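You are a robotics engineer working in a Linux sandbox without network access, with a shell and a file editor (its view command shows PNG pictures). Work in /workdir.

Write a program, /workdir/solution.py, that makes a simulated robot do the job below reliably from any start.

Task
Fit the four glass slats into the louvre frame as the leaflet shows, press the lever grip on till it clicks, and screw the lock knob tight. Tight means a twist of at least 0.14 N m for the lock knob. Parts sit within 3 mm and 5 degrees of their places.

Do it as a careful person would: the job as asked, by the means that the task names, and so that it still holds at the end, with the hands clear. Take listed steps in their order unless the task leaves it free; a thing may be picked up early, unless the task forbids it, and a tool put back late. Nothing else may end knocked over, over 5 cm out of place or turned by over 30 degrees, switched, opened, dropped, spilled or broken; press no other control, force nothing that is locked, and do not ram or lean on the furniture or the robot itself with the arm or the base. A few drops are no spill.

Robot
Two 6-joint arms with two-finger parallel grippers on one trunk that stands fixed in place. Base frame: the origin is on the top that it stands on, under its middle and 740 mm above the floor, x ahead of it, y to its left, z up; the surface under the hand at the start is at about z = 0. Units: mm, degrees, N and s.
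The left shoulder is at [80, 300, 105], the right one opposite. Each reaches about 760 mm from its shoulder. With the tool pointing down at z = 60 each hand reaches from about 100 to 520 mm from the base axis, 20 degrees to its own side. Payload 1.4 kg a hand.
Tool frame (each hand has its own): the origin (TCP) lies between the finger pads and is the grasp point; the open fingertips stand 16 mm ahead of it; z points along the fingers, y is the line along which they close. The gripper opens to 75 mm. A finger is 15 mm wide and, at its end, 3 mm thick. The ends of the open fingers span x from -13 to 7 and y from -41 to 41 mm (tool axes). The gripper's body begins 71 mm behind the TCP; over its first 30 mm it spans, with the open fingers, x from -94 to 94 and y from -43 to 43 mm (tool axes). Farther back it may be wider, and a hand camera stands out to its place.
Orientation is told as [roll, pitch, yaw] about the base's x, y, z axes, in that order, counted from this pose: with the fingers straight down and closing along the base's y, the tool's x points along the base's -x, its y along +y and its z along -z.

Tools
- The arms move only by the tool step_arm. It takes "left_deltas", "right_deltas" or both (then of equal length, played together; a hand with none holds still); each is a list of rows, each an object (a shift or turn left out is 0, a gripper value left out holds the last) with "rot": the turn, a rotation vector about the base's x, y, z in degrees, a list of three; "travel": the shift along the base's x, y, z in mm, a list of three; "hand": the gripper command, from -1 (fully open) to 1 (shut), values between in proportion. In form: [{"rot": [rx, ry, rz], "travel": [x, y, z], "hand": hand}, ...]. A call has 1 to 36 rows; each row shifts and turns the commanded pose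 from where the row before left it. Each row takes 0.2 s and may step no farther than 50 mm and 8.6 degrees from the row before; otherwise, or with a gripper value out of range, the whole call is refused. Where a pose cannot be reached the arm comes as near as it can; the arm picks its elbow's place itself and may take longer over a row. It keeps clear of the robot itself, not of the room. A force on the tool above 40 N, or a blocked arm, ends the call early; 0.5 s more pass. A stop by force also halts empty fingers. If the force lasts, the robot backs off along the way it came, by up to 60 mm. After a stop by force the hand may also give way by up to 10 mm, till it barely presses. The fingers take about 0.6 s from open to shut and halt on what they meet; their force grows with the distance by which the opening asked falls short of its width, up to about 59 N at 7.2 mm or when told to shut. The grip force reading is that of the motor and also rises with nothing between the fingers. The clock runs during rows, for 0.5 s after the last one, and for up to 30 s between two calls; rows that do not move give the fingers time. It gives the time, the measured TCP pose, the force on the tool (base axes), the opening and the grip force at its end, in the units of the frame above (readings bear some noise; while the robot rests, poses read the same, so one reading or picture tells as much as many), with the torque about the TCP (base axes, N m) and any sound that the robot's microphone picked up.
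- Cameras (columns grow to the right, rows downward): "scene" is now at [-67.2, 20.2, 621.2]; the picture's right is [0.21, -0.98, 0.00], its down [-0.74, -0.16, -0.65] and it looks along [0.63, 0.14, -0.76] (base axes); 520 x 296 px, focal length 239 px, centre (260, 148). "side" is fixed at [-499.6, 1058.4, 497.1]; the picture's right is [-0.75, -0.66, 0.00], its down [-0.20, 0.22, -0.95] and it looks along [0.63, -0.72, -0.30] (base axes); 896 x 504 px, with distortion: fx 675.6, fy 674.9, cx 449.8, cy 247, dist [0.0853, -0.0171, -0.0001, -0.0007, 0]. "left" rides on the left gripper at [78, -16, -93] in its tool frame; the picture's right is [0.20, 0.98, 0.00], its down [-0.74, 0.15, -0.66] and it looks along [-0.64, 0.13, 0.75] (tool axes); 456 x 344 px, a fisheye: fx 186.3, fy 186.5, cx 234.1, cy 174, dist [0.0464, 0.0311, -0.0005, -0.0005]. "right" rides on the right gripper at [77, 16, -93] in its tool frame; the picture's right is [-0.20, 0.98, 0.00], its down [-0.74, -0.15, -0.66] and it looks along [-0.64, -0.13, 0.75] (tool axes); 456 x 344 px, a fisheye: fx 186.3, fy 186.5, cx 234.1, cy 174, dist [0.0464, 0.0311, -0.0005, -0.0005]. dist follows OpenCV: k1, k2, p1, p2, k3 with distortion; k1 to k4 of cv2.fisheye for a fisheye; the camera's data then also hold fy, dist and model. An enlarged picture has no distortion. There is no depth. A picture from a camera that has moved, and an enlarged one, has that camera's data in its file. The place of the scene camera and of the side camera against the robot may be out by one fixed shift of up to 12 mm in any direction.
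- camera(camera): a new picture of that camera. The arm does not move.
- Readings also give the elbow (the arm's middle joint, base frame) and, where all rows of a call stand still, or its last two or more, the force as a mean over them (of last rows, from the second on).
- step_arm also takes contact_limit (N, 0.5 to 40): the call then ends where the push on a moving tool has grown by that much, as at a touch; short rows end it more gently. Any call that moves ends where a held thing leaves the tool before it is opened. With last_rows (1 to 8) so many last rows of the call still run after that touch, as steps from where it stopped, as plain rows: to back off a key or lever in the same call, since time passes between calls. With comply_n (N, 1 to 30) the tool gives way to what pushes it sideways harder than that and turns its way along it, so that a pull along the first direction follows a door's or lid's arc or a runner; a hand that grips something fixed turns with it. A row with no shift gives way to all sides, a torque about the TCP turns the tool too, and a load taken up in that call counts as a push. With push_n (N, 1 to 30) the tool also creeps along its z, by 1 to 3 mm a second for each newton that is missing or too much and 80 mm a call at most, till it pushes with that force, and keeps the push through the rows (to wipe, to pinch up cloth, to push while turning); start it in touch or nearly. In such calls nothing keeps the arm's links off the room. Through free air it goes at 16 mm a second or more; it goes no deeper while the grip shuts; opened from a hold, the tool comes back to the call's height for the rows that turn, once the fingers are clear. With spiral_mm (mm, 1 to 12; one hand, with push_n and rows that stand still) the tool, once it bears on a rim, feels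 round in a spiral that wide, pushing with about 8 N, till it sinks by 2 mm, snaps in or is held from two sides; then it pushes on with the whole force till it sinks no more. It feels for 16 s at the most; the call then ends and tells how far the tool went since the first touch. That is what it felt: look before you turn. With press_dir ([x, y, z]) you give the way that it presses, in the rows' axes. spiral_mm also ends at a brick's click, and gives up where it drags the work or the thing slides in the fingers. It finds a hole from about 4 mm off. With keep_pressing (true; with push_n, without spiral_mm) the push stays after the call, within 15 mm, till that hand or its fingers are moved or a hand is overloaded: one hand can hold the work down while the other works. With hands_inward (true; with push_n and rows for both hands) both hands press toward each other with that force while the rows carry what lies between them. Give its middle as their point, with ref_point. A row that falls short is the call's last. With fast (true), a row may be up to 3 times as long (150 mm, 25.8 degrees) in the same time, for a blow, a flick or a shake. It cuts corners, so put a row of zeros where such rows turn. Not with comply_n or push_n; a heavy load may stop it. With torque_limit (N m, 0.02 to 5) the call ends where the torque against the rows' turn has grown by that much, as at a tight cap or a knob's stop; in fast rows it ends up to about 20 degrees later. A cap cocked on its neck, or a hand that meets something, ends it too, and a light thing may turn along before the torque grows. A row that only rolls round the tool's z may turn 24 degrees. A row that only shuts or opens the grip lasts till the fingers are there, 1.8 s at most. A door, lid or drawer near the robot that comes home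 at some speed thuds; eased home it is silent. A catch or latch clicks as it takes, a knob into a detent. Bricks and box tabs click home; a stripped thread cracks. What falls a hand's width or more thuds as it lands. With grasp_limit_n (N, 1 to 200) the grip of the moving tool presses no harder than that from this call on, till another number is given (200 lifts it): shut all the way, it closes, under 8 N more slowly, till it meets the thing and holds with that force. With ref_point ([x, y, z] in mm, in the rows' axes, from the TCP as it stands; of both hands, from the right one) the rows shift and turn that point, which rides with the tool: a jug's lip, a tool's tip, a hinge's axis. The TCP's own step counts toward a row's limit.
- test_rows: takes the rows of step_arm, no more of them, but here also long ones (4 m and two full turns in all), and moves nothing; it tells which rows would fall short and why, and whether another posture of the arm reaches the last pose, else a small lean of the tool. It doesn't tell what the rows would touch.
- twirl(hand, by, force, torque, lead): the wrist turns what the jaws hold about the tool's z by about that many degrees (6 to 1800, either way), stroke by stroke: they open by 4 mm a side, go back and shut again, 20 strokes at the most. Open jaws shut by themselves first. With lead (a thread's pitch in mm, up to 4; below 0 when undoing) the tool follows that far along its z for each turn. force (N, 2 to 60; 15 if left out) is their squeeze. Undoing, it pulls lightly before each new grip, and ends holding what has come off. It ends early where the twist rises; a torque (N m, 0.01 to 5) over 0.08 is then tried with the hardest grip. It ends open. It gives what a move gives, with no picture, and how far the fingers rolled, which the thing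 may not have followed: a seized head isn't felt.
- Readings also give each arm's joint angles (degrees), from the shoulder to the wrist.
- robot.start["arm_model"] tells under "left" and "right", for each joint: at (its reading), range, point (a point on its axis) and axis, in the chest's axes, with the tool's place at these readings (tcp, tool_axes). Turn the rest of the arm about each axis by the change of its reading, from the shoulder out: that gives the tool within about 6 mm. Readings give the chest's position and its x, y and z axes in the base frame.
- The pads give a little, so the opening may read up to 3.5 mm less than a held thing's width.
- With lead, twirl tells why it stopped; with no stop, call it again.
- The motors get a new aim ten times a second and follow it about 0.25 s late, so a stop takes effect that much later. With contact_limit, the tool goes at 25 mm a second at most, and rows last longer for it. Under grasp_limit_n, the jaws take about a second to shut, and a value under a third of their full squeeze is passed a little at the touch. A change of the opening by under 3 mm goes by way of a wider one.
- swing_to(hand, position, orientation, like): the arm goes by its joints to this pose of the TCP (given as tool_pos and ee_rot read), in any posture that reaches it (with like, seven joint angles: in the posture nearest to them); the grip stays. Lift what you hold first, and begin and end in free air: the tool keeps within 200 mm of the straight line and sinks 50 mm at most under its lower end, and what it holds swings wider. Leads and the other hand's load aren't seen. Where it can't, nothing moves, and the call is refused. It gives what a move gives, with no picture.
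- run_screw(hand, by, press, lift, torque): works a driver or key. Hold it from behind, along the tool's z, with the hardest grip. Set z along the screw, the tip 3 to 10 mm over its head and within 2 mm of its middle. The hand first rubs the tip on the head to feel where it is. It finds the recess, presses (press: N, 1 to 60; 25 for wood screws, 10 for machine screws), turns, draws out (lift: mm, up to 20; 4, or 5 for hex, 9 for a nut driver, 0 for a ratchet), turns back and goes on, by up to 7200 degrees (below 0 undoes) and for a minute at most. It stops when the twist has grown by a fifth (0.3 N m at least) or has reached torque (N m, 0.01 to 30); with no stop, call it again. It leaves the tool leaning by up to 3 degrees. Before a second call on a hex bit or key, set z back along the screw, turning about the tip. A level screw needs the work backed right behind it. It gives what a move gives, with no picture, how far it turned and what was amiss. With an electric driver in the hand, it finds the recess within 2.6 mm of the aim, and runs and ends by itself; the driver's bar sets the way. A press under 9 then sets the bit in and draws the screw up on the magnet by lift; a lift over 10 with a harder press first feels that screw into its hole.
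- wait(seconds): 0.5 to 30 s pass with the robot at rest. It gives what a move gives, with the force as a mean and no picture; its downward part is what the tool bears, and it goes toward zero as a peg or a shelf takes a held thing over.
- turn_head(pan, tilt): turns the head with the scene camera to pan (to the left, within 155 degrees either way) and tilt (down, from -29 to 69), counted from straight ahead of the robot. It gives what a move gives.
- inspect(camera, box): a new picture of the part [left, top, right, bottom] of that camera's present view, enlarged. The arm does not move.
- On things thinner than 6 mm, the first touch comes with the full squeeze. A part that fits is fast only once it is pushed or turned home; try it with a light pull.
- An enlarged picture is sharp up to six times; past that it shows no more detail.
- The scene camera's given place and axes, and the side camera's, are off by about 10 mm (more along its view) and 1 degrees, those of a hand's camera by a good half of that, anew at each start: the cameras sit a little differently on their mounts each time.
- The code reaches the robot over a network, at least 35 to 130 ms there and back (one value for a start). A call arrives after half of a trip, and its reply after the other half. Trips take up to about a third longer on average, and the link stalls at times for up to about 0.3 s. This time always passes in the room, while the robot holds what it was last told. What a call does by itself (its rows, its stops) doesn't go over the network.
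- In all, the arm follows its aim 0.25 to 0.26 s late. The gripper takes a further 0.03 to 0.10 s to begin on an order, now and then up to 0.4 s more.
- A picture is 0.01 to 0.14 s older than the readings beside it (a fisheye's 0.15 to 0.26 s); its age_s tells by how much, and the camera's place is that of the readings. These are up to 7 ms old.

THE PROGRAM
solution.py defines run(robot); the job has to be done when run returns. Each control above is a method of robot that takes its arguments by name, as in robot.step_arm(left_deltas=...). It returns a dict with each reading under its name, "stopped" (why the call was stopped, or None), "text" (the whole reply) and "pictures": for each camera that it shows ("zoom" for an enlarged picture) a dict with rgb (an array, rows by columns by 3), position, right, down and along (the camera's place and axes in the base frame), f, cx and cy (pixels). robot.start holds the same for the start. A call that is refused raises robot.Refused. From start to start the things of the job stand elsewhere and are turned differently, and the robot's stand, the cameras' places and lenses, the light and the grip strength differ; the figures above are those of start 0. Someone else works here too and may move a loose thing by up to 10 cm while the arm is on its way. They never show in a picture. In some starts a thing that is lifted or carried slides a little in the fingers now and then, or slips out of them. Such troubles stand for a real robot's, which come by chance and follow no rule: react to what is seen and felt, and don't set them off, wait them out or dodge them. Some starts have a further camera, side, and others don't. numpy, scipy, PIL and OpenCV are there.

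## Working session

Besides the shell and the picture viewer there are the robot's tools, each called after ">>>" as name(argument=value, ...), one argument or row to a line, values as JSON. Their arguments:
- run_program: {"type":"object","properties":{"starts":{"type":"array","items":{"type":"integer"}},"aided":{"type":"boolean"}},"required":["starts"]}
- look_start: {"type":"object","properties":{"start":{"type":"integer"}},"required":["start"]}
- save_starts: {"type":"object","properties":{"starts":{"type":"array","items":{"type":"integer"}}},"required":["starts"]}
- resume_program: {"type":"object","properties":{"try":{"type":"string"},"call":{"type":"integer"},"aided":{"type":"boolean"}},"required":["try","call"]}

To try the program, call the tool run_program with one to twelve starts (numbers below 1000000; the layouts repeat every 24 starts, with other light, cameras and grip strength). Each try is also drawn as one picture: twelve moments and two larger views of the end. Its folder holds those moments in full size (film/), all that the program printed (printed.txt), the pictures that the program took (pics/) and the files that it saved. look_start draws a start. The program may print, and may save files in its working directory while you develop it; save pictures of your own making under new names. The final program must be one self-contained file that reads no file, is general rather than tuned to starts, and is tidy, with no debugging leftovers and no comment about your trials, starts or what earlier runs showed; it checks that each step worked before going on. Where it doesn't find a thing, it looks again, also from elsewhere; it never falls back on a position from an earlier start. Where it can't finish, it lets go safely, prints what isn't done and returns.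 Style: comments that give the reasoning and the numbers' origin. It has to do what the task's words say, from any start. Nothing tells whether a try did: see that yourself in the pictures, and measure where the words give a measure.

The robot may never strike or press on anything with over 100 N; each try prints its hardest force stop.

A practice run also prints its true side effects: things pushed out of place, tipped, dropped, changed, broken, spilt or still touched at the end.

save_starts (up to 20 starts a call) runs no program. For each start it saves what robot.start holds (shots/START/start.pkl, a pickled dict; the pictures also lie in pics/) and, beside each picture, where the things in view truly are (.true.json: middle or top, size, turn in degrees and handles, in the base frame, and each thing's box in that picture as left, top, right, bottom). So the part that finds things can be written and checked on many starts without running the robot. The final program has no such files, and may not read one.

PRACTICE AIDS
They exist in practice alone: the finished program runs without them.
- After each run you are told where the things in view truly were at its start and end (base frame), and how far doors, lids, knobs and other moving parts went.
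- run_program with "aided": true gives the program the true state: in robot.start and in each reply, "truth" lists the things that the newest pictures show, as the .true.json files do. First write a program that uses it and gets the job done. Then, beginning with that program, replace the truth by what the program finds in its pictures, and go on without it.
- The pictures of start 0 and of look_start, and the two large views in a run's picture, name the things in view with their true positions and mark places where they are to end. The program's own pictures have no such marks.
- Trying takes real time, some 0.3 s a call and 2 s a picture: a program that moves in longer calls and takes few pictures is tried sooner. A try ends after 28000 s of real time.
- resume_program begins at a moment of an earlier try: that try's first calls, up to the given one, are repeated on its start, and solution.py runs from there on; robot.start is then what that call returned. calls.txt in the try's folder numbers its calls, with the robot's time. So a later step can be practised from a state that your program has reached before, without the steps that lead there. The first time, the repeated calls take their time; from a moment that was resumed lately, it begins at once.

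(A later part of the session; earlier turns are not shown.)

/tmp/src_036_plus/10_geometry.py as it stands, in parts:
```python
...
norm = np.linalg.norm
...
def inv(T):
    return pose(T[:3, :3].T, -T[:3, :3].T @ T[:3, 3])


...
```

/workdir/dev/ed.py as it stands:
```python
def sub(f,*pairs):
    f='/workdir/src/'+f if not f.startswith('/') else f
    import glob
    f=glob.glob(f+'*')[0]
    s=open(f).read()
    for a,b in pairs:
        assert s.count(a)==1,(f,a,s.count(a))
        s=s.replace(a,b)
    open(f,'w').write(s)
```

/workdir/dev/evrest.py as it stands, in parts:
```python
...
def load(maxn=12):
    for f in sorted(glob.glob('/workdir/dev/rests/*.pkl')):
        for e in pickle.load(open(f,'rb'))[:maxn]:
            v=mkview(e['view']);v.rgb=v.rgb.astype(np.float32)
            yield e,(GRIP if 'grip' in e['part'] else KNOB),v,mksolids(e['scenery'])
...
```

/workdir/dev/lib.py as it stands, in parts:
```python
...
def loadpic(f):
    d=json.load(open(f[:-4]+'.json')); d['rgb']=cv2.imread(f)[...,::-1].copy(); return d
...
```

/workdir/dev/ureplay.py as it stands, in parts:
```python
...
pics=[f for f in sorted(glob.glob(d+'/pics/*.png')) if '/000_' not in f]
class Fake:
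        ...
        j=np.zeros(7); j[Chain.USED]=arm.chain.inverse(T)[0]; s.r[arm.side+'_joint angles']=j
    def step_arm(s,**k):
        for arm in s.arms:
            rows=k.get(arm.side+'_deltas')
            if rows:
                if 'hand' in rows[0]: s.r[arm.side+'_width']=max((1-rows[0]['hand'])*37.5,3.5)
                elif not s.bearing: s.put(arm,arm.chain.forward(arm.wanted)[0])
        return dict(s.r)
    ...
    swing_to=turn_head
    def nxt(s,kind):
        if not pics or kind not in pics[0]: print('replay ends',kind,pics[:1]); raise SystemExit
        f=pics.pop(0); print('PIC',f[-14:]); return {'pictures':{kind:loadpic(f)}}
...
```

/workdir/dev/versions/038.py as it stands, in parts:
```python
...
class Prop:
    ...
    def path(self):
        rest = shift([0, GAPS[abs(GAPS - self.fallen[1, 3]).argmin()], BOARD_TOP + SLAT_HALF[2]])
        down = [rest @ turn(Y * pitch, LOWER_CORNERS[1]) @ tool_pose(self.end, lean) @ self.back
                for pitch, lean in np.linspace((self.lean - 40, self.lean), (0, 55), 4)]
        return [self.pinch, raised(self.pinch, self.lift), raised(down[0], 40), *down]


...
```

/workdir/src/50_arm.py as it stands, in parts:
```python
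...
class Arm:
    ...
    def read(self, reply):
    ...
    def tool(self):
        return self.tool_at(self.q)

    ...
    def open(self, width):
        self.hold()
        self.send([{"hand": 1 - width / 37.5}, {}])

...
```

View /tmp/a.png

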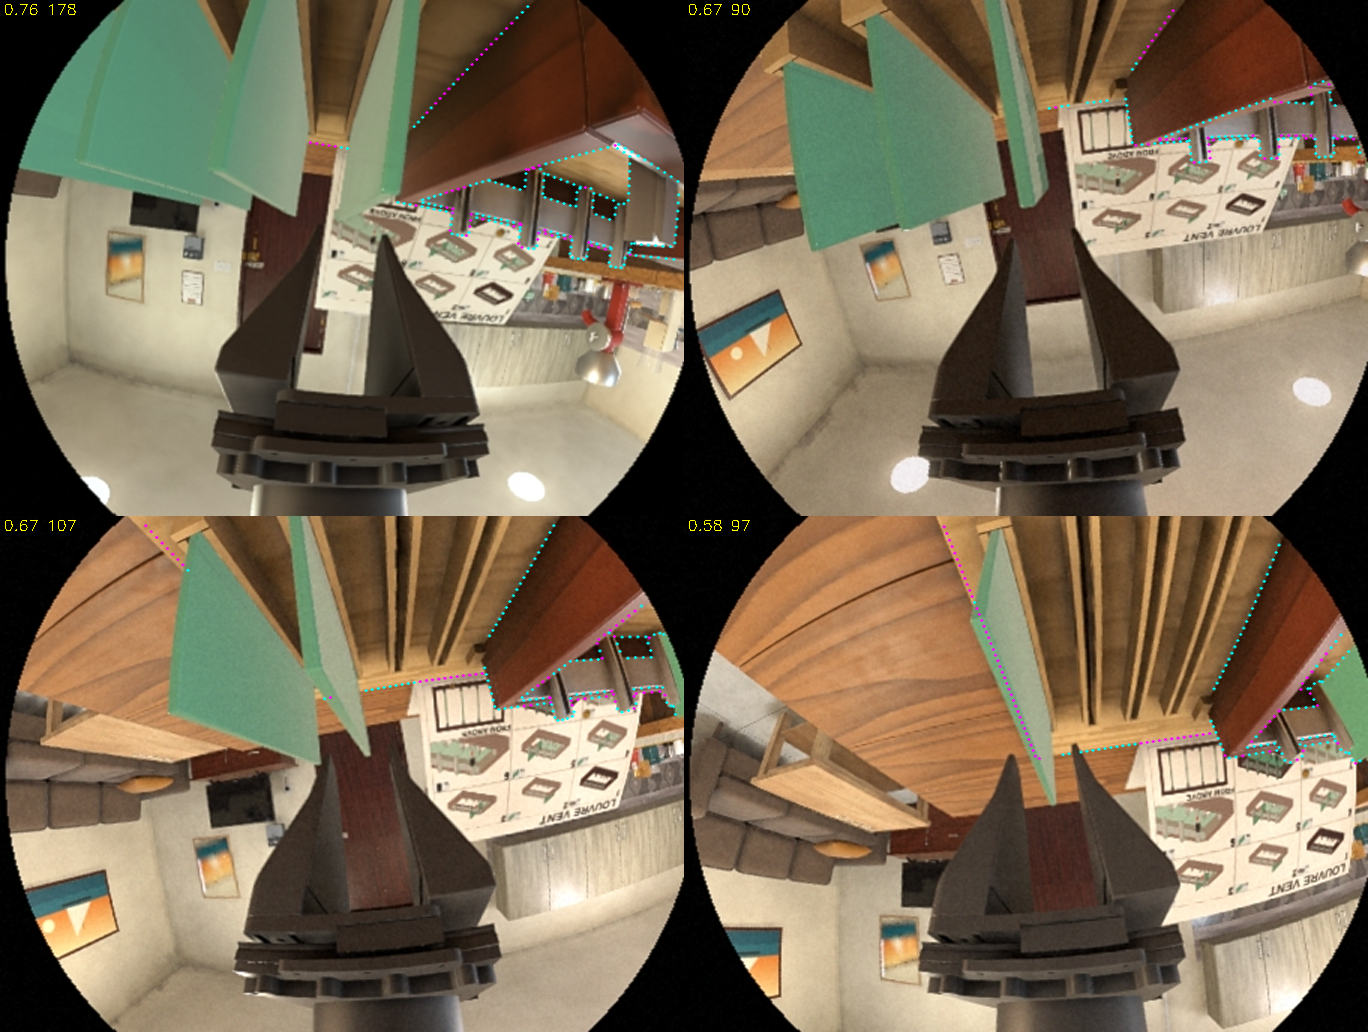

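```bash
cd /workdir && python3 - <<'E'
import glob,re,collections,numpy as np
out=[]
for f in sorted(glob.glob('runs/0[2-6]*/log.txt')):
    P=[]
    for l in open(f):
        m=re.match(r'(\d+) \d+s f\d+ look (\w+) \[(.*?)\] (\S+) (\d+)',l)
        if m: P.append((int(m[1]),m[2],np.array(m[3].split(),float),float(m[4]),int(m[5])))
    for i,(a,b) in enumerate(zip(P,P[1:])):
        if a[0]==b[0] and b[3]>0.64 and b[4]>40:
            nxt=[p for p in P[i+2:] if p[1]==a[1] and p[3]>0.78 and p[4]>150][:1]
            first=not any(p[1]==a[1] for p in P[:i])
            out.append((b[3],a[3],b[4],f.split('/')[1],a[0],a[1],'step %.1f %.1f'%(np.linalg.norm(b[2][:3]),np.linalg.norm(b[2][3:])),'vs narrow %.1f'%np.linalg.norm((a[2]-b[2])[:3]),'next good %.1f'%np.linalg.norm(nxt[0][2][:3]) if nxt else '', 'FIRST'*first))
print(len(out))
for o in sorted(out): print(*o)
E
```

```text
74
0.65 0.41 81 029_start179 67 right step 4.0 1.1 vs narrow 3.3 next good 9.4 
0.65 0.44 82 036_start179 68 right step 3.4 0.8 vs narrow 2.3 next good 8.8 
0.65 0.5 84 024_start83 83 right step 5.3 1.7 vs narrow 3.7 next good 11.4 
0.65 0.57 129 031_start177 74 right step 1.3 0.6 vs narrow 1.8  
0.65 0.58 100 036_start173 69 right step 4.5 1.0 vs narrow 1.6 next good 9.0 
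0.65 0.59 97 023_start69 80 left step 3.7 0.6 vs narrow 2.2 next good 2.2 
0.65 0.6 92 023_start61 90 right step 2.8 0.6 vs narrow 1.4 next good 3.3 
0.65 0.6 106 031_start181 58 left step 2.6 0.4 vs narrow 1.0 next good 4.5 
0.65 0.6 165 031_start169 101 right step 4.5 0.1 vs narrow 3.4 next good 5.4 
0.65 0.62 90 043_start215 76 left step 2.5 0.6 vs narrow 2.0 next good 2.3 
0.65 0.62 107 036_start178 315 right step 6.3 1.9 vs narrow 5.8 next good 6.9 
0.65 0.62 107 036_start181 58 left step 3.6 0.4 vs narrow 1.2 next good 3.4 
0.65 0.62 254 036_start177 80 right step 4.0 0.7 vs narrow 0.5  
0.65 0.63 83 028_start163 95 right step 1.5 0.2 vs narrow 0.4 next good 5.5 
0.65 0.63 115 057_start219 35 left step 1.7 0.2 vs narrow 1.0 next good 8.4 
0.65 0.63 154 031_start172 50 right step 7.2 0.7 vs narrow 1.8  
0.65 0.63 199 043_start209 168 right step 3.3 1.0 vs narrow 0.7  
0.65 0.63 211 036_start179 225 right step 5.1 1.0 vs narrow 0.2  
0.65 0.64 95 024_start93 86 left step 2.9 0.3 vs narrow 2.1 next good 2.3 
0.65 0.64 149 031_start169 214 right step 1.9 0.3 vs narrow 0.6  
0.65 0.64 151 031_start169 284 right step 0.7 0.2 vs narrow 0.2  
0.65 0.64 155 036_start169 370 right step 1.3 0.2 vs narrow 0.4  
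0.65 0.64 246 036_start183 275 right step 4.6 0.7 vs narrow 2.0  
0.66 0.55 79 023_start64 122 right step 2.2 0.4 vs narrow 0.5 next good 3.6 
0.66 0.58 168 057_start216 218 right step 4.6 0.8 vs narrow 5.3 next good 1.1 
0.66 0.62 103 057_start218 84 left step 3.6 0.3 vs narrow 2.3 next good 2.4 
0.66 0.62 198 036_start172 49 right step 14.6 5.2 vs narrow 2.2  
0.66 0.63 97 024_start75 80 left step 3.9 0.6 vs narrow 2.9 next good 3.4 
0.66 0.63 131 043_start215 152 left step 2.5 0.5 vs narrow 1.2  
0.66 0.64 81 026_start72 118 right step 1.3 0.3 vs narrow 1.2 next good 2.3 
0.66 0.64 355 036_start179 318 left step 4.4 0.7 vs narrow 1.5  
0.67 0.44 152 036_start178 286 right step 38.9 4.9 vs narrow 42.3 next good 16.6 
0.67 0.56 70 057_start220 67 left step 4.2 1.1 vs narrow 3.2 next good 1.4 
0.67 0.58 55 043_start208 120 right step 6.8 0.5 vs narrow 3.7 next good 9.4 
0.67 0.59 86 028_start163 90 right step 4.5 0.6 vs narrow 2.6 next good 5.5 
0.67 0.6 102 031_start168 73 left step 3.3 0.5 vs narrow 3.1 next good 3.2 
0.67 0.62 84 026_start96 117 right step 3.5 0.8 vs narrow 3.9 next good 3.5 
0.67 0.63 100 043_start208 73 left step 2.7 0.4 vs narrow 2.1 next good 1.1 
0.67 0.63 212 036_start172 127 right step 6.0 1.1 vs narrow 2.0  
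0.67 0.64 92 027_start127 75 left step 1.3 0.1 vs narrow 0.8 next good 1.7 
0.68 0.49 73 057_start220 129 left step 3.9 1.2 vs narrow 2.4 next good 2.5 
0.68 0.57 65 023_start57 120 right step 8.3 1.1 vs narrow 5.7 next good 2.4 
0.69 0.42 160 031_start173 22 left step 11.3 1.5 vs narrow 15.1 next good 3.9 
0.69 0.56 61 054_start183 35 right step 2.2 0.7 vs narrow 2.0 next good 3.2 
0.69 0.56 94 057_start216 253 left step 6.2 1.8 vs narrow 2.5 next good 4.8 
0.69 0.6 101 029_start168 78 left step 2.2 0.3 vs narrow 1.9 next good 0.8 
0.69 0.63 85 036_start183 138 right step 3.0 0.4 vs narrow 1.6 next good 8.2 
0.7 0.38 166 043_start206 21 left step 9.6 1.3 vs narrow 11.1 next good 2.7 
0.7 0.63 146 031_start178 78 right step 4.6 0.7 vs narrow 3.9  
0.71 0.53 109 034_start179 66 right step 5.7 0.8 vs narrow 5.4 next good 7.6 
0.71 0.63 82 023_start69 125 right step 1.5 0.8 vs narrow 1.8 next good 2.2 
0.71 0.63 169 057_start216 382 right step 3.5 1.0 vs narrow 4.6 next good 2.5 
0.72 0.63 108 027_start121 80 left step 2.9 0.6 vs narrow 2.1 next good 1.3 
0.73 0.44 176 036_start179 28 left step 11.4 1.5 vs narrow 10.0 next good 5.1 
0.73 0.47 162 029_start182 21 left step 9.0 1.3 vs narrow 12.6 next good 3.3 
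0.73 0.48 160 031_start182 22 left step 9.6 1.2 vs narrow 12.5 next good 4.2 
0.73 0.48 168 036_start178 224 right step 8.0 1.6 vs narrow 10.0 next good 16.6 
0.73 0.48 174 026_start101 21 left step 10.8 1.3 vs narrow 14.2 next good 3.2 
0.73 0.59 85 037_start183 47 left step 9.4 1.3 vs narrow 7.5  
0.74 0.47 161 036_start182 21 left step 9.4 1.2 vs narrow 12.3 next good 3.1 
0.74 0.5 163 057_start227 29 left step 9.4 1.4 vs narrow 12.7 next good 5.4 
0.74 0.63 104 023_start55 82 left step 2.8 0.5 vs narrow 1.8 next good 2.5 
0.75 0.38 190 028_start149 21 left step 11.0 1.4 vs narrow 12.1 next good 3.2 
0.75 0.44 176 029_start179 28 left step 11.4 1.3 vs narrow 10.0 next good 5.7 
0.75 0.45 182 057_start221 21 left step 12.0 1.4 vs narrow 12.6 next good 3.7 
0.75 0.6 117 024_start83 108 right step 4.8 0.8 vs narrow 3.7 next good 2.2 
0.77 0.28 264 023_start59 50 left step 3.0 1.1 vs narrow 2.5  
0.8 0.23 375 053_start214 241 left step 23.3 2.4 vs narrow 22.6 next good 18.6 
0.8 0.58 187 029_start175 39 left step 1.0 0.8 vs narrow 1.5  
0.81 0.52 378 053_start214 245 left step 18.6 3.3 vs narrow 14.9 next good 15.3 
0.81 0.63 117 053_start214 36 right step 4.5 0.3 vs narrow 5.4 next good 1.4 
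0.81 0.63 378 053_start214 219 left step 10.5 1.1 vs narrow 6.2 next good 2.6 
0.88 0.51 167 024_start79 112 right step 11.4 0.8 vs narrow 12.9 next good 3.2 
0.91 0.63 357 024_start79 15 left step 8.8 0.9 vs narrow 7.0 next good 1.0 
```

```bash
cd /workdir && python3 - <<'E'
import sys; sys.path.insert(0,'dev')
from ed import sub
sub('50',
('''OVERDRAFT = 3  # so much of that may be used where nothing else serves; the rest is needed for the tremble
''','''OVERDRAFT = 3  # so much of that may be used where nothing else serves; the rest is needed for the tremble
# How far off things may be before the first look: the frame's place by the head camera, the joints, the tool.
FIRST_DOUBT = np.diag(np.r_[10, 10, 2, 0.1, 0.1, 1.5, [1.5] * 6, [1.0] * 3, [0.4] * 3] ** 2)
'''),
('''        self.base, self.errors, self.calibrated = base, np.zeros(18), False
        self.doubt = np.diag(np.r_[10, 10, 2, 0.1, 0.1, 1.5, [1.5] * 6, [1.0] * 3, [0.4] * 3] ** 2)
''','''        self.base, self.errors, self.doubt, self.calibrated = base, np.zeros(18), FIRST_DOUBT, False
'''),
('''        prior, expected = slopes @ self.doubt @ slopes.T, view.at
''','''        prior, expected, needed = slopes @ self.doubt @ slopes.T, view.at, 0.64
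'''),
('''            if fit.support > 0.64 and fit.count > 40:
                break
''','''            if fit.support > needed and fit.count > 40:
                break
            needed = max(fit.support + 0.15, 0.68)  # more freedom alone gains nearly that much
'''),
('''        self.doubt = wider ** 2 * (self.doubt - gain @ prior @ gain.T) + gain @ fit.doubt @ gain.T
''','''        # After a surprise the earlier looks count less, but what was known before them counts in full.
        doubt = wider ** 2 * (self.doubt - gain @ prior @ gain.T) + gain @ fit.doubt @ gain.T
        self.doubt = np.linalg.inv(np.linalg.inv(doubt) + (1 - wider ** -2) * np.linalg.inv(FIRST_DOUBT))
'''))
E
python3 dev/ureplay.py 062_start275 2>&1 | cut -c1-200 | grep -v "^off\|^width" | tail -72
```

```text
slat [-17.52  -0.58 -37.8    0.23   8.92  -0.3 ] 0.4491525423728814 53 0.9666666666666667 [-14.92  45.66  88.87] 
slat [-18.57  -0.3  -27.67   0.51  17.63  -0.53] 0.36 45 0.9108910891089109 [-16.07  45.96  98.98] 
slat [-14.77   0.98 -23.99   0.8    3.12   0.71] 0.3418803418803419 40 0.9405940594059405 [-12.3   47.23 102.7 ] 
slat [-20.09   0.   -32.66   0.47  27.22  -0.58] 0.3445378151260504 41 0.8942307692307693 [-17.54  46.26  93.97] 
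slat [  7.07  -0.51  25.51   2.04 -27.17  -1.25] 0.38461538461538464 30 0.8783783783783784 [  9.01  45.72 152.42] 
Trouble: the slat is not seen in the fingers
TROUBLE fit_slat Trouble('the slat is not seen in the fingers')
PIC /122_right.png
look right [ 1.4   1.39  0.57 -0.67  0.64  0.6 ] 0.7720588235294118 105 [0.45 0.51 1.09 0.14 0.14 0.08]
   asym 8.5e-12 eig 2.54e-04 45.6 [16.73 19.19 -0.47 -0.14 -0.24  0.88 -0.1   0.79  1.01  4.42  1.01 -1.53  2.56  0.67 -1.03  0.15 -0.44 -0.16]
slat [ 0.16 -1.48  0.28 -0.16 -0.23 -1.26] 0.4246575342465753 31 0.5185185185185185 [   9.29 -334.96   89.88] 
slat [ 5.27 -1.54  5.3  -0.07 -4.1  -1.55] 0.36363636363636365 20 0.6 [  15.83 -335.05   92.79] 
slat [ 8.62 -1.83 -4.56 -0.71 -4.12 -1.38] 0.4897959183673469 24 0.4444444444444444 [  15.52 -335.26   82.37] 
slat [-0.11 -1.46  7.96  0.03 -2.51 -1.34] 0.4305555555555556 31 0.5 [  11.73 -335.     97.16] 
slat [ 10.53  -1.82 -11.9   -1.01  -2.14  -1.16] 0.5813953488372093 25 0.5 [  14.74 -335.18   74.84] 
slat [ -2.72  -1.35 -14.91  -0.73  11.64  -0.98] 0.3548387096774194 22 0.45 [   1.27 -334.71   76.66] 
slat [ 11.27  -1.85   6.41  -0.61 -10.99  -1.46] 0.6285714285714286 44 0.5238095238095238 [  21.84 -335.36   91.73] 
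slat [-12.25  -0.15 -28.82   0.76  25.94  -0.94] 0.34615384615384615 18 0.7636363636363637 [ -12.53 -333.42   66.98] 
slat [ 13.07  -1.78  28.97  -0.69 -28.41  -1.47] 0.660377358490566 35 0.47058823529411764 [  31.43 -335.46  112.22] 
Trouble: the slat is not seen in the fingers
TROUBLE recover Trouble('the slat is not seen in the fingers')
PIC /128_right.png
look right [-0.13 -0.9  -0.6  -0.    0.11  0.05] 0.7076923076923077 92 [0.44 0.41 1.13 0.15 0.16 0.09]
   asym 8.4e-12 eig 2.93e-04 45.6 [16.75 19.14 -0.54 -0.13 -0.25  0.82 -0.06  0.69  1.2   4.3   0.92 -1.59  2.64  0.7  -1.02  0.13 -0.44 -0.16]
slat [-0.07 -0.1   0.38 -0.04 -0.24 -0.04] 0.3793103448275862 22 1.0 [  10.52 -335.3    76.16] 
slat [-15.43   0.01  12.58   0.6   -9.95   0.31] 0.8125 65 1.0 [   0.23 -335.27   92.84] 
slat [-15.39  -0.02   8.51   0.38  -8.42   0.34] 0.5242718446601942 54 1.0 [  -1.11 -335.26   89.  ] 
slat [-13.81  -0.23  15.83   0.25 -12.64   0.35] 0.7808219178082192 57 1.0 [   2.86 -335.53   95.35] 
slat [-16.7   -0.06   2.92   0.17  -4.8    0.37] 0.47572815533980584 49 1.0 [  -4.25 -335.26   84.19] 
slat [-0.9  -0.22 -8.45 -0.32  6.33 -0.09] 0.42592592592592593 23 1.0 [   6.74 -335.35   68.13] 
slat [-10.24  -0.17   7.32   0.15 -15.62   0.28] 0.7285714285714285 51 1.0 [   3.32 -335.41   86.13] 
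slat [-32.35   1.07 -17.39   0.21  27.09   1.16] 0.25396825396825395 16 0.8 [ -25.86 -333.94   70.42] 
slat [ -4.93  -0.41  18.37  -0.64 -27.06   0.35] 0.7837837837837838 29 1.0 [  12.07 -335.75   94.73] 
PIC /132_right.png
look right [-1.31 -0.97 -0.2  -0.11 -0.06 -0.38] 0.6633416458852868 266 [0.28 0.26 0.21 0.07 0.07 0.06]
   asym 8.2e-12 eig 9.64e-05 45.7 [16.7  19.15 -0.73 -0.15 -0.28  0.84 -0.04  0.74  1.19  4.65  0.99 -1.55  2.77  0.56 -0.83  0.17 -0.53 -0.14]
slat [ 2.55 -0.34  4.1   0.57 -3.74 -0.33] 0.8561151079136691 119 1.0 [  0.35 -44.02 161.03] 
slat [ 2.34 -0.12  7.87 -0.38 -9.04 -0.24] 0.9402985074626866 126 1.0 [  0.82 -43.87 164.78] 
PIC /137_right.png
look right [-0.18 -0.16 -0.41 -0.01  0.07 -0.03] 0.6457831325301204 268 [0.24 0.24 0.19 0.06 0.07 0.05]
   asym 8.1e-12 eig 9.00e-05 45.7 [16.64 19.08 -0.74 -0.15 -0.28  0.84  0.03  0.73  1.22  4.64  1.02 -1.55  2.77  0.56 -0.82  0.16 -0.53 -0.14]
slat [-0.17  0.06  0.34 -0.07 -0.28  0.03] 0.9699248120300752 129 1.0 [  0.57 -45.27 160.94] 
PIC /150_right.png
look right [ 0.66  0.59  1.88 -0.15 -0.19  0.07] 0.7654784240150094 408 [0.15 0.15 0.1  0.05 0.06 0.05]
   asym 8.3e-12 eig 5.02e-05 45.8 [17.03 19.37 -1.26 -0.14 -0.29  0.83 -0.18  0.76  0.91  4.81  1.1  -1.61  2.79  0.51 -0.77  0.18 -0.53 -0.14]
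slat [-2.97 -0.08 -0.99 -0.51  0.85  0.8 ] 0.2828282828282828 28 0.8311688311688312 [ -1.28 -43.84 128.82] 
slat [-14.73   0.41 -17.9    1.44   7.01  -0.5 ] 0.463768115942029 64 0.8817204301075269 [-13.23 -43.19 112.05] 
slat [-15.1    0.25 -20.39   1.38   8.28  -0.63] 0.4962962962962963 67 0.8842105263157894 [-13.63 -43.34 109.56] 
slat [-16.03   0.54 -12.39   1.8    7.51  -0.61] 0.4266666666666667 64 0.8444444444444444 [-14.47 -43.07 117.57] 
slat [-12.41  -0.13 -30.81   0.88   6.54  -0.39] 0.5585585585585585 62 0.8936170212765957 [-11.06 -43.69  99.11] 
slat [-10.15   0.06 -20.39   0.36  19.75  -0.46] 0.40145985401459855 55 0.8888888888888888 [ -8.68 -43.57 109.51] 
slat [-13.03   0.38 -17.76   1.25   1.69  -0.33] 0.5 61 0.8823529411764706 [-11.53 -43.23 112.17] 
slat [-12.86   0.24 -23.16   0.84  23.77  -0.71] 0.37857142857142856 53 0.8952380952380953 [-11.42 -43.35 106.77] 
slat [  1.26   0.51   8.82   1.34 -22.5    0.02] 0.4895833333333333 47 0.8 [  3.06 -43.32 138.59] 
PIC /156_right.png
look right [ 1.24  0.65  0.83 -0.48  0.27  0.26] 0.6440677966101694 76 [0.49 0.64 0.94 0.15 0.15 0.1 ]
   asym 8.5e-12 eig 4.91e-04 45.8 [17.67 19.59 -1.27 -0.18 -0.33  0.91 -0.12  0.59  0.83  4.71  0.76 -1.49  2.68  0.41 -0.78  0.29 -0.68 -0.12]
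slat [-1.02 -1.13  1.35 -0.75  1.07 -0.71] 0.3333333333333333 31 0.8333333333333334 [ -21.58 -377.94   78.89] 
slat [-2.69 -1.21  3.49 -0.68  2.72 -1.1 ] 0.32 32 0.8378378378378378 [ -22.04 -378.03   81.56] 
slat [ 2.14 -1.24 -4.45 -0.94 -0.06 -0.22] 0.28205128205128205 22 0.8333333333333334 [ -21.51 -378.     72.28] 
slat [-8.09 -0.91 11.75 -0.44  3.98 -1.66] 0.30578512396694213 37 0.8085106382978723 [ -22.94 -377.79   91.39] 
slat [ 10.37  -1.91 -13.01  -1.26  -4.91  -0.19] 0.36363636363636365 24 0.8571428571428571 [ -18.26 -378.64   60.86] 
slat [-13.49  -1.21  -4.29  -0.93  16.57  -1.11] 0.22641509433962265 24 0.7777777777777778 [ -35.23 -377.83   79.76] 
slat [  8.93  -1.48  10.65  -1.31 -26.18   0.15] 0.7792207792207793 60 1.0 [  -8.43 -378.51   82.43] 
slat [-37.14   0.05 -10.62   0.37  48.32  -5.28] 0.15822784810126583 25 0.9016393442622951 [ -59.07 -376.26   85.27] 
slat [ 11.86  -0.35  17.77  -1.85 -34.11   2.14] 0.8690476190476191 73 0.6818181818181818 [  -2.49 -377.5    87.35] 
plan right -60.0 65.00000000005345 [155.95 145.22  47.6   75.97] [ 3.05 13.78  5.47 13.43] 18.0
PIC /162_right.png
look right [-0.15 -0.34  0.24 -0.07  0.01 -0.06] 0.6142857142857143 86 [0.47 0.67 0.99 0.15 0.14 0.11]
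look right [-0.57 -1.35  0.46 -0.28  0.1  -0.03] 0.6214285714285714 87 [0.89 1.32 2.08 0.25 0.26 0.19]
   asym 8.5e-12 eig 2.11e-03 45.9 [17.67 19.59 -1.27 -0.18 -0.33  0.91 -0.12  0.59  0.83  4.71  0.76 -1.49  2.68  0.41 -0.78  0.29 -0.68 -0.12]
replay ends right []
```

View /workdir/runs/062_start273/film.png

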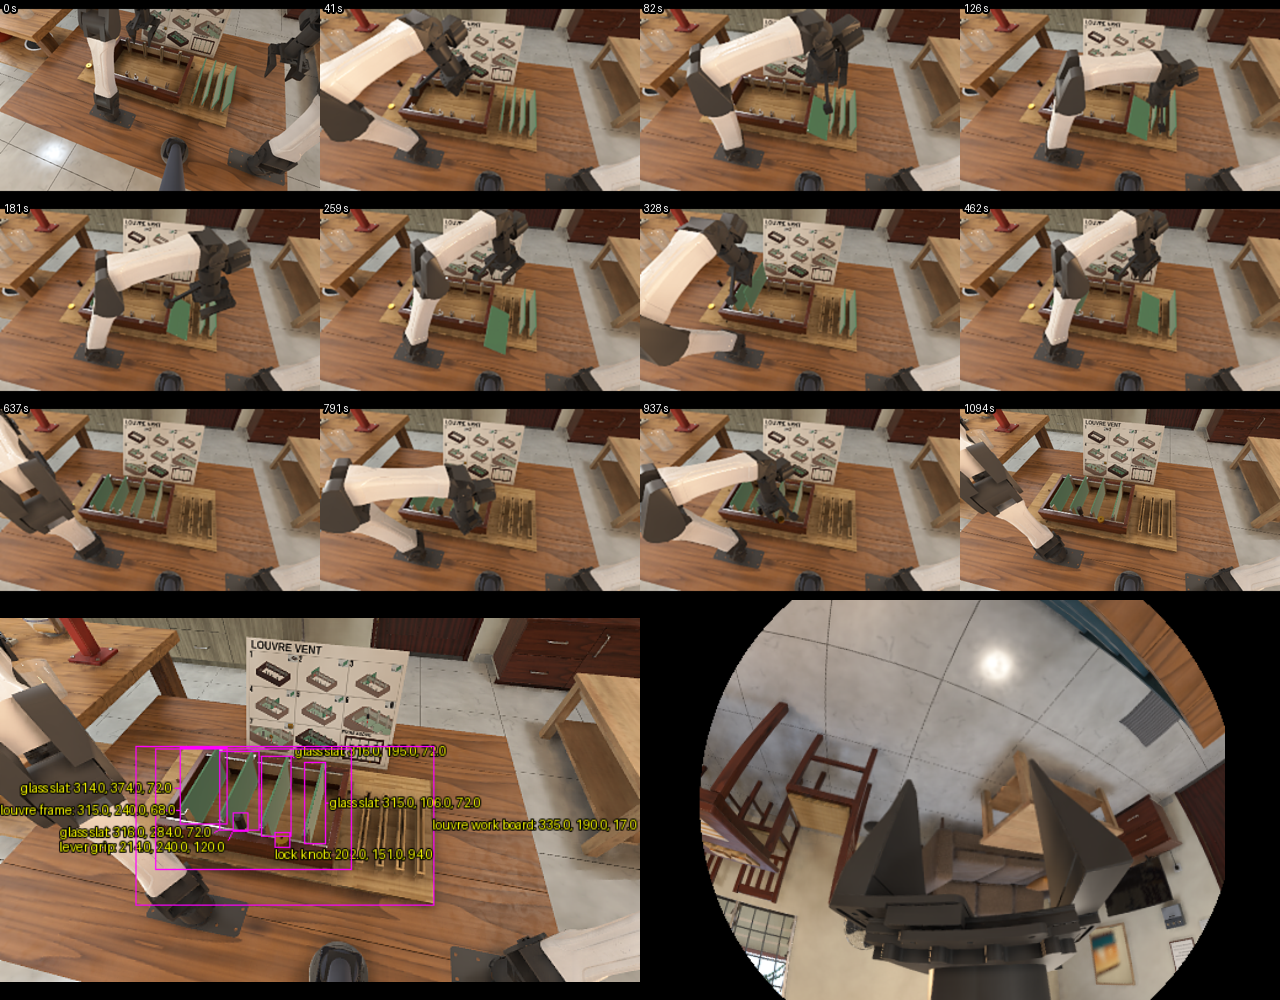

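```bash
cd /workdir && python3 - <<'E'
s=open('dev/ureplay.py').read()
s=s.replace('''    def nxt(s,kind):
''','''    last=None; moved=True
    def nxt(s,kind):
        if kind in ('left','right') and s.last is not None:
            same=lambda f:kind in f and loadpic(f)['position']==s.last['position']
            if not s.moved and not (pics and same(pics[0])): return {'pictures':{kind:s.last}}
            while s.moved and pics and same(pics[0]): pics.pop(0)
        if kind in ('left','right') and pics: s.last=loadpic(pics[0]); s.moved=False
''').replace('''    def step_arm(s,**k):
''','''    def step_arm(s,**k):
        s.moved=True
''')
open('dev/ureplay.py','w').write(s)
E
python3 dev/ureplay.py 062_start275 2>&1 | cut -c1-200 | grep -v "^off\|^width" | tail -66
```

```text
mount right [-5.14 -2.5  -2.42  0.16  0.38 -0.07] [np.float64(0.9337016574585635), np.float64(0.7989690721649485)]
PIC /076_right.png
look right [-6.55  3.55  9.15  5.25 -0.52 -3.66] 0.9333333333333333 336 [0.78 1.   0.47 0.17 0.13 0.1 ]
   asym 1.1e-11 eig 1.81e-04 46.4 [ 6.73  8.43  1.09 -0.03  0.01  0.63  0.41  2.12  0.56  2.69  1.93 -1.29 -0.2  -0.   -0.21  0.14  0.3  -0.09]
PIC /078_right.png
look right [ 3.19  1.3  -2.34 -0.03  0.4  -0.36] 0.8790322580645161 218 [0.7  1.09 0.91 0.2  0.15 0.11]
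   asym 9.1e-12 eig 1.70e-04 46.4 [11.98 16.61  0.98 -0.03  0.01  1.12  1.07  0.67  1.55  3.68  2.19 -0.73  0.17 -0.3  -0.47  0.17 -0.01 -0.01]
PIC /081_right.png
look right [-1.23 -0.09  0.14 -0.02 -0.42  0.26] 0.939873417721519 297 [0.63 0.8  0.64 0.14 0.12 0.1 ]
   asym 7.3e-12 eig 2.04e-04 45.5 [14.45 20.82  0.72 -0.03  0.01  1.11  0.79 -0.02  2.07  4.    2.23 -0.6   0.64 -0.63 -0.7   0.24 -0.14  0.03]
plan right -60.0 65.00000000005345 [155.86 145.15  47.77  75.19] [ 3.14 13.85  5.81 13.98] 18.0
PIC /086_right.png
look right [-0.3   3.01 -0.82  0.33  0.17 -0.47] 0.549618320610687 72 [0.91 0.73 1.17 0.18 0.17 0.19]
look right [-0.67  4.63 -0.84  0.05  0.54 -1.16] 0.6716417910447762 90 [1.39 0.81 2.18 0.24 0.3  0.2 ]
   asym 7.3e-12 eig 4.68e-03 45.6 [14.45 20.82  0.72 -0.03  0.01  1.11  0.79 -0.02  2.07  4.    2.23 -0.6   0.64 -0.63 -0.7   0.24 -0.14  0.03]
look right [-0.6   3.29 -0.75  0.31  0.27 -0.55] 0.5447761194029851 73 [0.98 0.74 1.24 0.18 0.18 0.19]
look right [-0.91  4.65 -0.23  0.07  0.63 -1.17] 0.6715328467153284 92 [1.31 0.79 1.61 0.21 0.25 0.19]
   asym 7.3e-12 eig 5.09e-03 45.7 [14.45 20.82  0.72 -0.03  0.01  1.11  0.79 -0.02  2.07  4.    2.23 -0.6   0.64 -0.63 -0.7   0.24 -0.14  0.03]
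slat [ 1.73  1.07 -0.45  0.57  0.08 -0.44] 0.9855072463768116 68 1.0 [   1.73 -291.93   61.55] 
PIC /093_right.png
look right [-1.37  0.05 -1.74  0.22  0.48 -0.71] 0.671875 86 [1.   0.52 1.05 0.16 0.17 0.17]
   asym 7.0e-12 eig 1.90e-04 45.6 [14.27 20.5   0.69 -0.03 -0.01  1.04  0.9   0.43  1.9   4.27  2.1  -0.96  1.03 -0.56 -1.08  0.22 -0.21  0.01]
slat [-0.78 -0.08  0.99 -0.1   0.12  0.09] 0.967741935483871 120 1.0 [  -0.32 -291.33   99.71] 
PIC /098_right.png
look right [-0.93 -6.71  5.22  0.32 -0.33 -0.97] 0.8515151515151516 281 [0.27 0.18 0.28 0.06 0.07 0.06]
   asym 6.8e-12 eig 8.58e-05 45.6 [15.66 19.2  -0.52 -0.1  -0.12  0.9  -0.04  1.06  1.41  4.43  1.54 -1.46  2.2   0.68 -0.85  0.03 -0.17 -0.16]
slat [-0.05  0.02 -0.53  0.01  0.61  0.08] 0.9435483870967742 117 1.0 [  4.69  42.5  162.24] 
PIC /103_right.png
look right [-0.08 -0.3  -0.24  0.1   0.03  0.01] 0.8764705882352941 298 [0.21 0.19 0.19 0.05 0.06 0.05]
   asym 7.2e-12 eig 8.48e-05 45.6 [15.75 19.04 -0.53 -0.1  -0.12  0.91 -0.03  1.09  1.44  4.38  1.46 -1.45  2.2   0.71 -0.82  0.01 -0.16 -0.16]
slat [ 0.1   0.02 -0.02  0.03  0.01  0.03] 0.9354838709677419 116 1.0 [ -0.52  44.49 161.5 ] 
PIC /116_right.png
look right [ 0.41  0.16  1.63 -0.2  -0.25 -0.12] 0.7886178861788617 388 [0.15 0.13 0.09 0.05 0.05 0.05]
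   asym 5.6e-12 eig 2.11e-05 45.6 [15.73 19.45 -1.06 -0.09 -0.13  0.82 -0.18  1.05  1.21  4.67  1.58 -1.47  2.26  0.64 -0.82  0.06 -0.18 -0.15]
slat [ 0.02 -0.41 -0.41  0.21  0.04 -0.02] 0.9411764705882353 32 1.0 [ 0.02 44.09 71.59] 
plan right -40.0 45.00000000011462 [148.45 137.52  71.62  96.63] [ 5.   10.1  13.9  35.59] 26.0
PIC /122_right.png
look right [ 1.23  1.16  0.29 -0.71  0.73  0.59] 0.75 120 [0.42 0.49 1.06 0.14 0.13 0.08]
   asym 5.6e-12 eig 2.61e-04 45.6 [16.56 19.31 -0.63 -0.13 -0.24  0.82 -0.1   0.79  0.97  4.43  0.95 -1.65  2.55  0.57 -1.04  0.13 -0.49 -0.15]
slat [ 0.21 -0.25  0.1  -0.05  0.07 -0.09] 1.0 68 1.0 [   0.21 -336.25   62.1 ] 
PIC /128_right.png
look right [-0.21 -1.   -0.47 -0.06  0.14  0.02] 0.7272727272727273 112 [0.42 0.4  1.1  0.13 0.14 0.09]
   asym 5.6e-12 eig 2.71e-04 45.7 [16.6  19.21 -0.72 -0.13 -0.24  0.76 -0.05  0.65  1.19  4.25  0.88 -1.75  2.63  0.59 -1.02  0.13 -0.5  -0.15]
slat [-1.81 -0.06 -0.2  -0.03  0.71  0.27] 0.991304347826087 114 1.0 [   3.03 -335.16  101.53] 
PIC /132_right.png
look right [-1.23 -0.84 -0.01 -0.09 -0.11 -0.38] 0.8629737609329446 296 [0.28 0.26 0.2  0.07 0.07 0.06]
   asym 6.1e-12 eig 8.44e-05 45.7 [16.58 19.29 -0.85 -0.15 -0.27  0.78 -0.07  0.71  1.19  4.61  0.91 -1.7   2.74  0.46 -0.86  0.17 -0.58 -0.13]
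slat [ 0.13  0.   -0.25  0.15  0.22 -0.04] 0.9699248120300752 129 1.0 [  0.3  -43.56 165.86] 
PIC /137_right.png
look right [-0.11 -0.12 -0.41 -0.01  0.06 -0.04] 0.834733893557423 298 [0.24 0.23 0.18 0.06 0.06 0.05]
   asym 5.6e-12 eig 8.13e-05 45.8 [16.52 19.27 -0.86 -0.15 -0.27  0.78 -0.01  0.71  1.2   4.61  0.93 -1.71  2.75  0.46 -0.86  0.17 -0.58 -0.13]
slat [ 0.05 -0.05 -0.18  0.02  0.17 -0.  ] 0.9699248120300752 129 1.0 [  0.26 -45.01 161.51] 
PIC /150_right.png
look right [ 0.65  0.45  2.04 -0.17 -0.21  0.08] 0.9260700389105059 476 [0.13 0.14 0.1  0.05 0.05 0.04]
   asym 1.2e-11 eig 4.55e-05 45.8 [16.92 19.5  -1.33 -0.14 -0.28  0.77 -0.22  0.74  0.93  4.74  1.04 -1.75  2.76  0.43 -0.81  0.18 -0.58 -0.13]
slat [-0.43 -0.34 -0.54  0.1  -0.02 -0.05] 0.967741935483871 60 1.0 [ -0.43 -44.84  71.46] 
plan right -30.0 25.000000000245752 [133.95 123.26  78.9  105.03] [ 8.08 17.55  8.9  32.86] 26.0
PIC /156_right.png
look right [ 1.24  0.64  0.93 -0.44  0.23  0.27] 0.6529411764705882 111 [0.46 0.6  0.9  0.14 0.12 0.1 ]
   asym 1.2e-11 eig 3.34e-04 45.9 [17.51 19.75 -1.33 -0.17 -0.32  0.86 -0.18  0.59  0.85  4.64  0.73 -1.6   2.6   0.32 -0.83  0.29 -0.73 -0.11]
slat [ 1.56 -2.61  0.08  2.91  0.08 -0.02] 1.0 80 1.0 [   1.56 -381.61   62.08] 
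PIC /162_right.png
look right [-0.19 -0.5   0.36 -0.08 -0.02 -0.05] 0.7763157894736842 118 [0.43 0.61 0.96 0.13 0.13 0.1 ]
   asym 1.1e-11 eig 3.36e-04 46.0 [17.55 19.72 -1.37 -0.16 -0.33  0.84 -0.2   0.56  0.96  4.51  0.75 -1.66  2.54  0.31 -0.78  0.32 -0.74 -0.11]
slat [ 2.19  0.53 -3.93 -0.07 -1.27  0.27] 0.8947368421052632 102 1.0 [   1.6  -380.54  102.58] 
replay ends right []
```

```bash
cd /workdir && cat > /tmp/st.py <<'E'
import pickle, numpy as np, glob,sys
np.set_printoptions(precision=1,suppress=True,linewidth=200)
for d in sys.argv[1:]:
  r=pickle.load(open(d+'/rec.pkl','rb')); print(d)
  for i,(n,k,e) in enumerate(r):
    if k.get('grasp_limit_n')==24:
        s='left' if 'left_deltas' in k else 'right'
        P=lambda j:np.array(r[j][2][s+'_tool_pos'])
        js=[]; j=i+1
        while r[j][0]=='step_arm' and 'hand' not in r[j][1][s+'_deltas'][0]: js.append(j); j+=1
        print(i,'before',P(i-1),'shut',P(i)-P(i-1),'w',e[s+'_width'],'yaw',e[s+'_ee_rot'][2],[r[j][2][s+'_width'] for j in js][:5],[tuple(P(j)[:2].tolist()) for j in js][:2])
E
python3 /tmp/st.py runs/060_start244 runs/061_start244 runs/061_start251; grep -l "TROUBLE fit_knob.*held thing" runs/*/log.txt; grep -c "held thing" runs/0[3-6]*/printed.txt | grep -v ":0"
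```

```text
runs/060_start244
71 before [202.  207.  112.1] shut [ 1.2 -1.   0. ] w 27.0 yaw 45.2 [26.6, 25.9] [(207.0, 204.2), (205.7, 202.2)]
76 before [203.6 205.1 112.8] shut [-0.4  0.3  0.1] w 27.0 yaw 45.1 [25.9, 25.9] [(206.8, 204.4), (206.2, 202.8)]
81 before [203.4 204.8 111.6] shut [-0.4  0.3  0. ] w 27.0 yaw 45.1 [26.3, 26.3] [(205.6, 205.1), (206.1, 203.8)]
88 before [205.6 204.8 112.6] shut [-1.6  1.   0.1] w 27.0 yaw 44.6 [25.9, 25.9] [(206.9, 204.5), (206.3, 202.7)]
93 before [206.1 204.6 112.4] shut [-2.   1.4  0.3] w 27.0 yaw 44.8 [25.9, 25.9] [(208.1, 203.7), (206.4, 201.9)]
98 before [205.7 205.5 112.5] shut [-0.7  1.5  0. ] w 27.0 yaw 45.0 [25.9, 25.9] [(210.2, 202.6), (205.5, 199.8)]
105 before [206.3 206.4 112. ] shut [-0.7  1.1  0.1] w 26.6 yaw 45.0 [25.9, 25.9] [(210.7, 202.6), (205.5, 199.4)]
110 before [205.8 206.7 111. ] shut [-0.3  0.3  0. ] w 27.0 yaw 45.0 [25.9, 25.9] [(210.4, 202.3), (205.1, 199.2)]
115 before [206.4 207.1 112.1] shut [-0.4  0.5  0. ] w 26.6 yaw 45.0 [25.9, 25.9] [(210.9, 202.7), (205.5, 198.9)]
122 before [206.6 208.3 111.4] shut [ 2.7  3.4 -0.9] w 22.9 yaw 45.2 [0.0] [(224.3, 202.5)]
142 before [202.6 204.3 109.7] shut [-0.2  0.1  0. ] w 27.0 yaw 45.4 [27.0, 26.6] [(205.7, 204.7), (206.6, 203.4)]
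147 before [202.7 203.9 109.6] shut [-0.5  0.2  0. ] w 26.3 yaw 45.3 [26.3, 26.3, 26.3, 26.3, 26.3] [(202.6, 204.1), (203.3, 204.3)]
160 before [202.  201.6 109.9] shut [-1.3  0.5  0. ] w 27.0 yaw 45.1 [27.0, 27.0, 27.0, 26.6, 26.3] [(201.4, 203.4), (201.6, 203.8)]
175 before [204.4 203.4 109.8] shut [-1.5  1.  -0.2] w 27.0 yaw 44.9 [27.0, 27.0, 27.0, 26.6, 26.3] [(203.1, 204.1), (203.7, 204.2)]
188 before [203.8 203.6 107.6] shut [-0.9  0.9 -0.2] w 27.0 yaw 45.0 [27.0, 27.0, 27.0, 26.6, 26.3] [(203.2, 204.4), (203.6, 204.3)]
201 before [203.3 203.5 107.5] shut [-0.4  0.7  0.1] w 27.0 yaw 45.0 [27.0, 26.6, 26.3, 26.3] [(203.1, 203.9), (203.7, 204.0)]
runs/061_start244
67 before [202.5 204.9 112.4] shut [ 0.3 -0.2  0. ] w 27.0 yaw 45.3 [27.0, 26.6] [(205.9, 204.3), (205.7, 203.0)]
72 before [201.1 205.1 112.7] shut [ 1.2 -0.7  0. ] w 26.6 yaw 45.3 [25.9, 25.9] [(206.5, 203.7), (205.9, 202.7)]
77 before [203.  204.9 112.8] shut [-0.3 -0.1  0. ] w 27.0 yaw 45.2 [26.3, 26.3] [(205.4, 204.2), (206.1, 203.4)]
84 before [206.4 203.  113.5] shut [-2.8  1.9  0. ] w 27.0 yaw 44.8 [25.9, 25.9] [(206.2, 203.8), (206.5, 202.8)]
89 before [203.8 203.2 112.7] shut [-1.5  0.6  0.1] w 27.0 yaw 44.6 [26.3, 26.3] [(205.8, 204.3), (206.4, 202.9)]
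94 before [203.8 204.2 110.2] shut [-0.7  0.2  0. ] w 27.0 yaw 44.8 [26.3, 26.3] [(205.5, 204.5), (206.6, 203.3)]
101 before [204.7 203.  110.4] shut [-1.8  1.   0.3] w 27.0 yaw 44.8 [26.6, 25.9] [(205.7, 203.9), (206.5, 202.0)]
106 before [204.8 202.9 109.8] shut [-1.3  1.3  0.2] w 27.0 yaw 44.9 [26.3, 26.3] [(205.9, 203.9), (206.9, 202.5)]
111 before [204.  202.3 109.7] shut [-1.6  1.1 -0.1] w 27.0 yaw 44.8 [26.3, 26.3] [(206.2, 204.1), (206.8, 202.7)]
118 before [204.8 202.6 110.1] shut [-1.6  1.3  0.3] w 27.0 yaw 44.9 [27.0, 27.0, 26.6, 26.3, 26.3] [(203.8, 204.2), (204.3, 204.1)]
131 before [205.7 201.6 109.8] shut [-2.7  2.   0.7] w 27.0 yaw 44.7 [27.0, 27.0, 26.6, 26.3, 26.3] [(203.1, 203.5), (203.6, 203.6)]
144 before [203.6 201.5 109.1] shut [-1.8  1.   0.3] w 27.0 yaw 44.8 [27.0, 27.0, 26.6, 26.3, 26.3] [(201.8, 202.6), (202.4, 203.5)]
159 before [204.8 200.7 110.1] shut [-2.5  1.9  0.2] w 27.0 yaw 44.8 [27.0, 27.0, 27.0, 27.0, 26.3] [(202.5, 202.9), (203.0, 203.4)]
172 before [204.8 201.  108.4] shut [-2.6  2.   0.6] w 27.0 yaw 44.8 [27.0, 27.0, 26.6, 26.3, 26.3] [(202.3, 203.0), (202.7, 203.3)]
185 before [205.  200.9 108.7] shut [-2.7  2.1  1. ] w 27.0 yaw 44.8 [27.0, 27.0, 26.6, 26.3, 26.3] [(202.5, 203.4), (202.8, 203.5)]
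runs/061_start251
62 before [199.6 -11.8 119.3] shut [ 0.9 -1.6  0.4] w 27.2 yaw 50.5 [26.8, 26.0] [(200.3, -15.6), (197.6, -18.5)]
67 before [199.  -12.1 119. ] shut [ 0.7 -1.7  0.6] w 27.2 yaw 50.5 [27.2, 26.8] [(199.8, -15.6), (197.4, -18.0)]
72 before [199.3 -11.7 119.9] shut [ 0.9 -1.3  0.4] w 26.8 yaw 50.5 [26.0, 26.0] [(200.1, -15.5), (197.8, -18.4)]
79 before [196.7 -13.4 119.4] shut [ 0.8 -1.9  0.1] w 27.2 yaw 50.3 [27.2, 27.2] [(196.8, -15.8), (194.9, -16.9)]
84 before [196.8 -11.7 120.2] shut [ 1.8 -2.5  0.2] w 26.8 yaw 50.4 [26.4, 26.0] [(198.1, -15.7), (195.7, -17.2)]
89 before [196.9 -11.6 119.9] shut [ 1.2 -2.7  0.2] w 27.2 yaw 50.4 [27.2, 27.2] [(197.6, -15.7), (195.5, -16.9)]
96 before [196.2 -11.2 118.5] shut [ 2.4 -2.8  0.6] w 26.8 yaw 50.4 [26.4, 26.0] [(197.6, -15.4), (195.7, -17.1)]
101 before [195.9 -11.1 119.7] shut [ 2.3 -2.2  0.5] w 27.2 yaw 50.4 [27.2, 27.2] [(197.8, -15.3), (195.9, -17.1)]
106 before [196.6 -12.7 119.6] shut [ 1.9 -1.3  0.1] w 26.8 yaw 50.4 [26.4, 26.0] [(198.3, -15.2), (195.6, -16.8)]
113 before [195.8 -11.5 118.3] shut [ 2.7 -2.4  0.7] w 27.2 yaw 50.5 [27.2, 27.2] [(198.1, -15.5), (195.7, -16.9)]
118 before [194.9 -12.2 118.3] shut [ 2.6 -3.   0.4] w 26.8 yaw 50.5 [26.4, 26.4] [(197.4, -15.7), (195.6, -17.2)]
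123 before [196.8 -12.7 119.3] shut [ 1.1 -2.1  0.2] w 27.2 yaw 50.4 [27.2, 27.2] [(197.0, -15.4), (195.2, -16.5)]
130 before [196.3 -11.9 119. ] shut [ 2.2 -2.4  0.2] w 26.4 yaw 50.6 [26.0, 26.0] [(197.7, -15.5), (195.3, -17.1)]
135 before [196.1 -11.8 119.2] shut [ 2.5 -2.2  0.4] w 27.2 yaw 50.6 [27.2, 27.2] [(198.1, -15.1), (195.5, -16.9)]
140 before [197.2 -13.8 118.8] shut [ 0.5 -1.2 -0.1] w 26.8 yaw 50.3 [26.0, 26.0] [(198.3, -14.9), (195.7, -17.2)]
147 before [196.7 -11.3 117.1] shut [ 2.  -2.5  0.4] w 27.2 yaw 50.6 [27.2, 27.2] [(198.1, -15.0), (196.1, -16.9)]
152 before [197.9 -12.  117.3] shut [ 0.6 -1.7  0.4] w 26.8 yaw 50.4 [26.0, 26.0] [(198.6, -15.0), (196.2, -17.4)]
157 before [197.7 -11.5 117.1] shut [ 1.8 -1.8  0.2] w 27.2 yaw 50.5 [27.2, 27.2, 27.2, 27.2, 27.2] [(199.8, -13.8), (199.3, -14.1)]
168 before [198.2 -12.8 116.7] shut [ 0.4 -1.   0.1] w 26.8 yaw 50.5 [26.4, 26.4, 26.4, 26.4, 26.4] [(199.0, -14.0), (198.6, -14.3)]
177 before [196.6 -11.5 116. ] shut [ 1.9 -2.1  0.4] w 27.2 yaw 50.5 [27.2, 27.2, 27.2, 27.2, 27.2] [(199.5, -13.7), (199.0, -14.6)]
186 before [197.6 -11.9 115.5] shut [ 1.3 -1.8  0.5] w 26.4 yaw 50.6 [26.0, 26.0, 26.0, 26.0, 26.0] [(199.3, -13.4), (199.0, -14.4)]
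197 before [198.2 -12.3 116.4] shut [ 0.5 -1.3  0.3] w 27.2 yaw 50.4 [27.2, 27.2, 27.2, 27.2, 27.2] [(199.3, -13.6), (199.3, -14.3)]
206 before [196.8 -12.5 115.8] shut [ 1.2 -1.6  0. ] w 26.4 yaw 50.5 [26.4, 26.4, 26.4, 26.4, 26.0] [(199.2, -13.8), (198.8, -14.3)]
215 before [196.8 -12.9 116.7] shut [ 1.  -2.1  0.4] w 27.2 yaw 50.4 [27.2, 27.2, 27.2, 27.2, 27.2] [(198.1, -14.5), (198.1, -14.8)]
runs/027_start121/log.txt
runs/060_start244/log.txt
runs/036_start169/printed.txt:1
runs/036_start174/printed.txt:1
runs/037_start183/printed.txt:1
runs/040_start181/printed.txt:1
runs/060_start244/printed.txt:1
runs/062_start268/printed.txt:2
runs/062_start273/printed.txt:2
```

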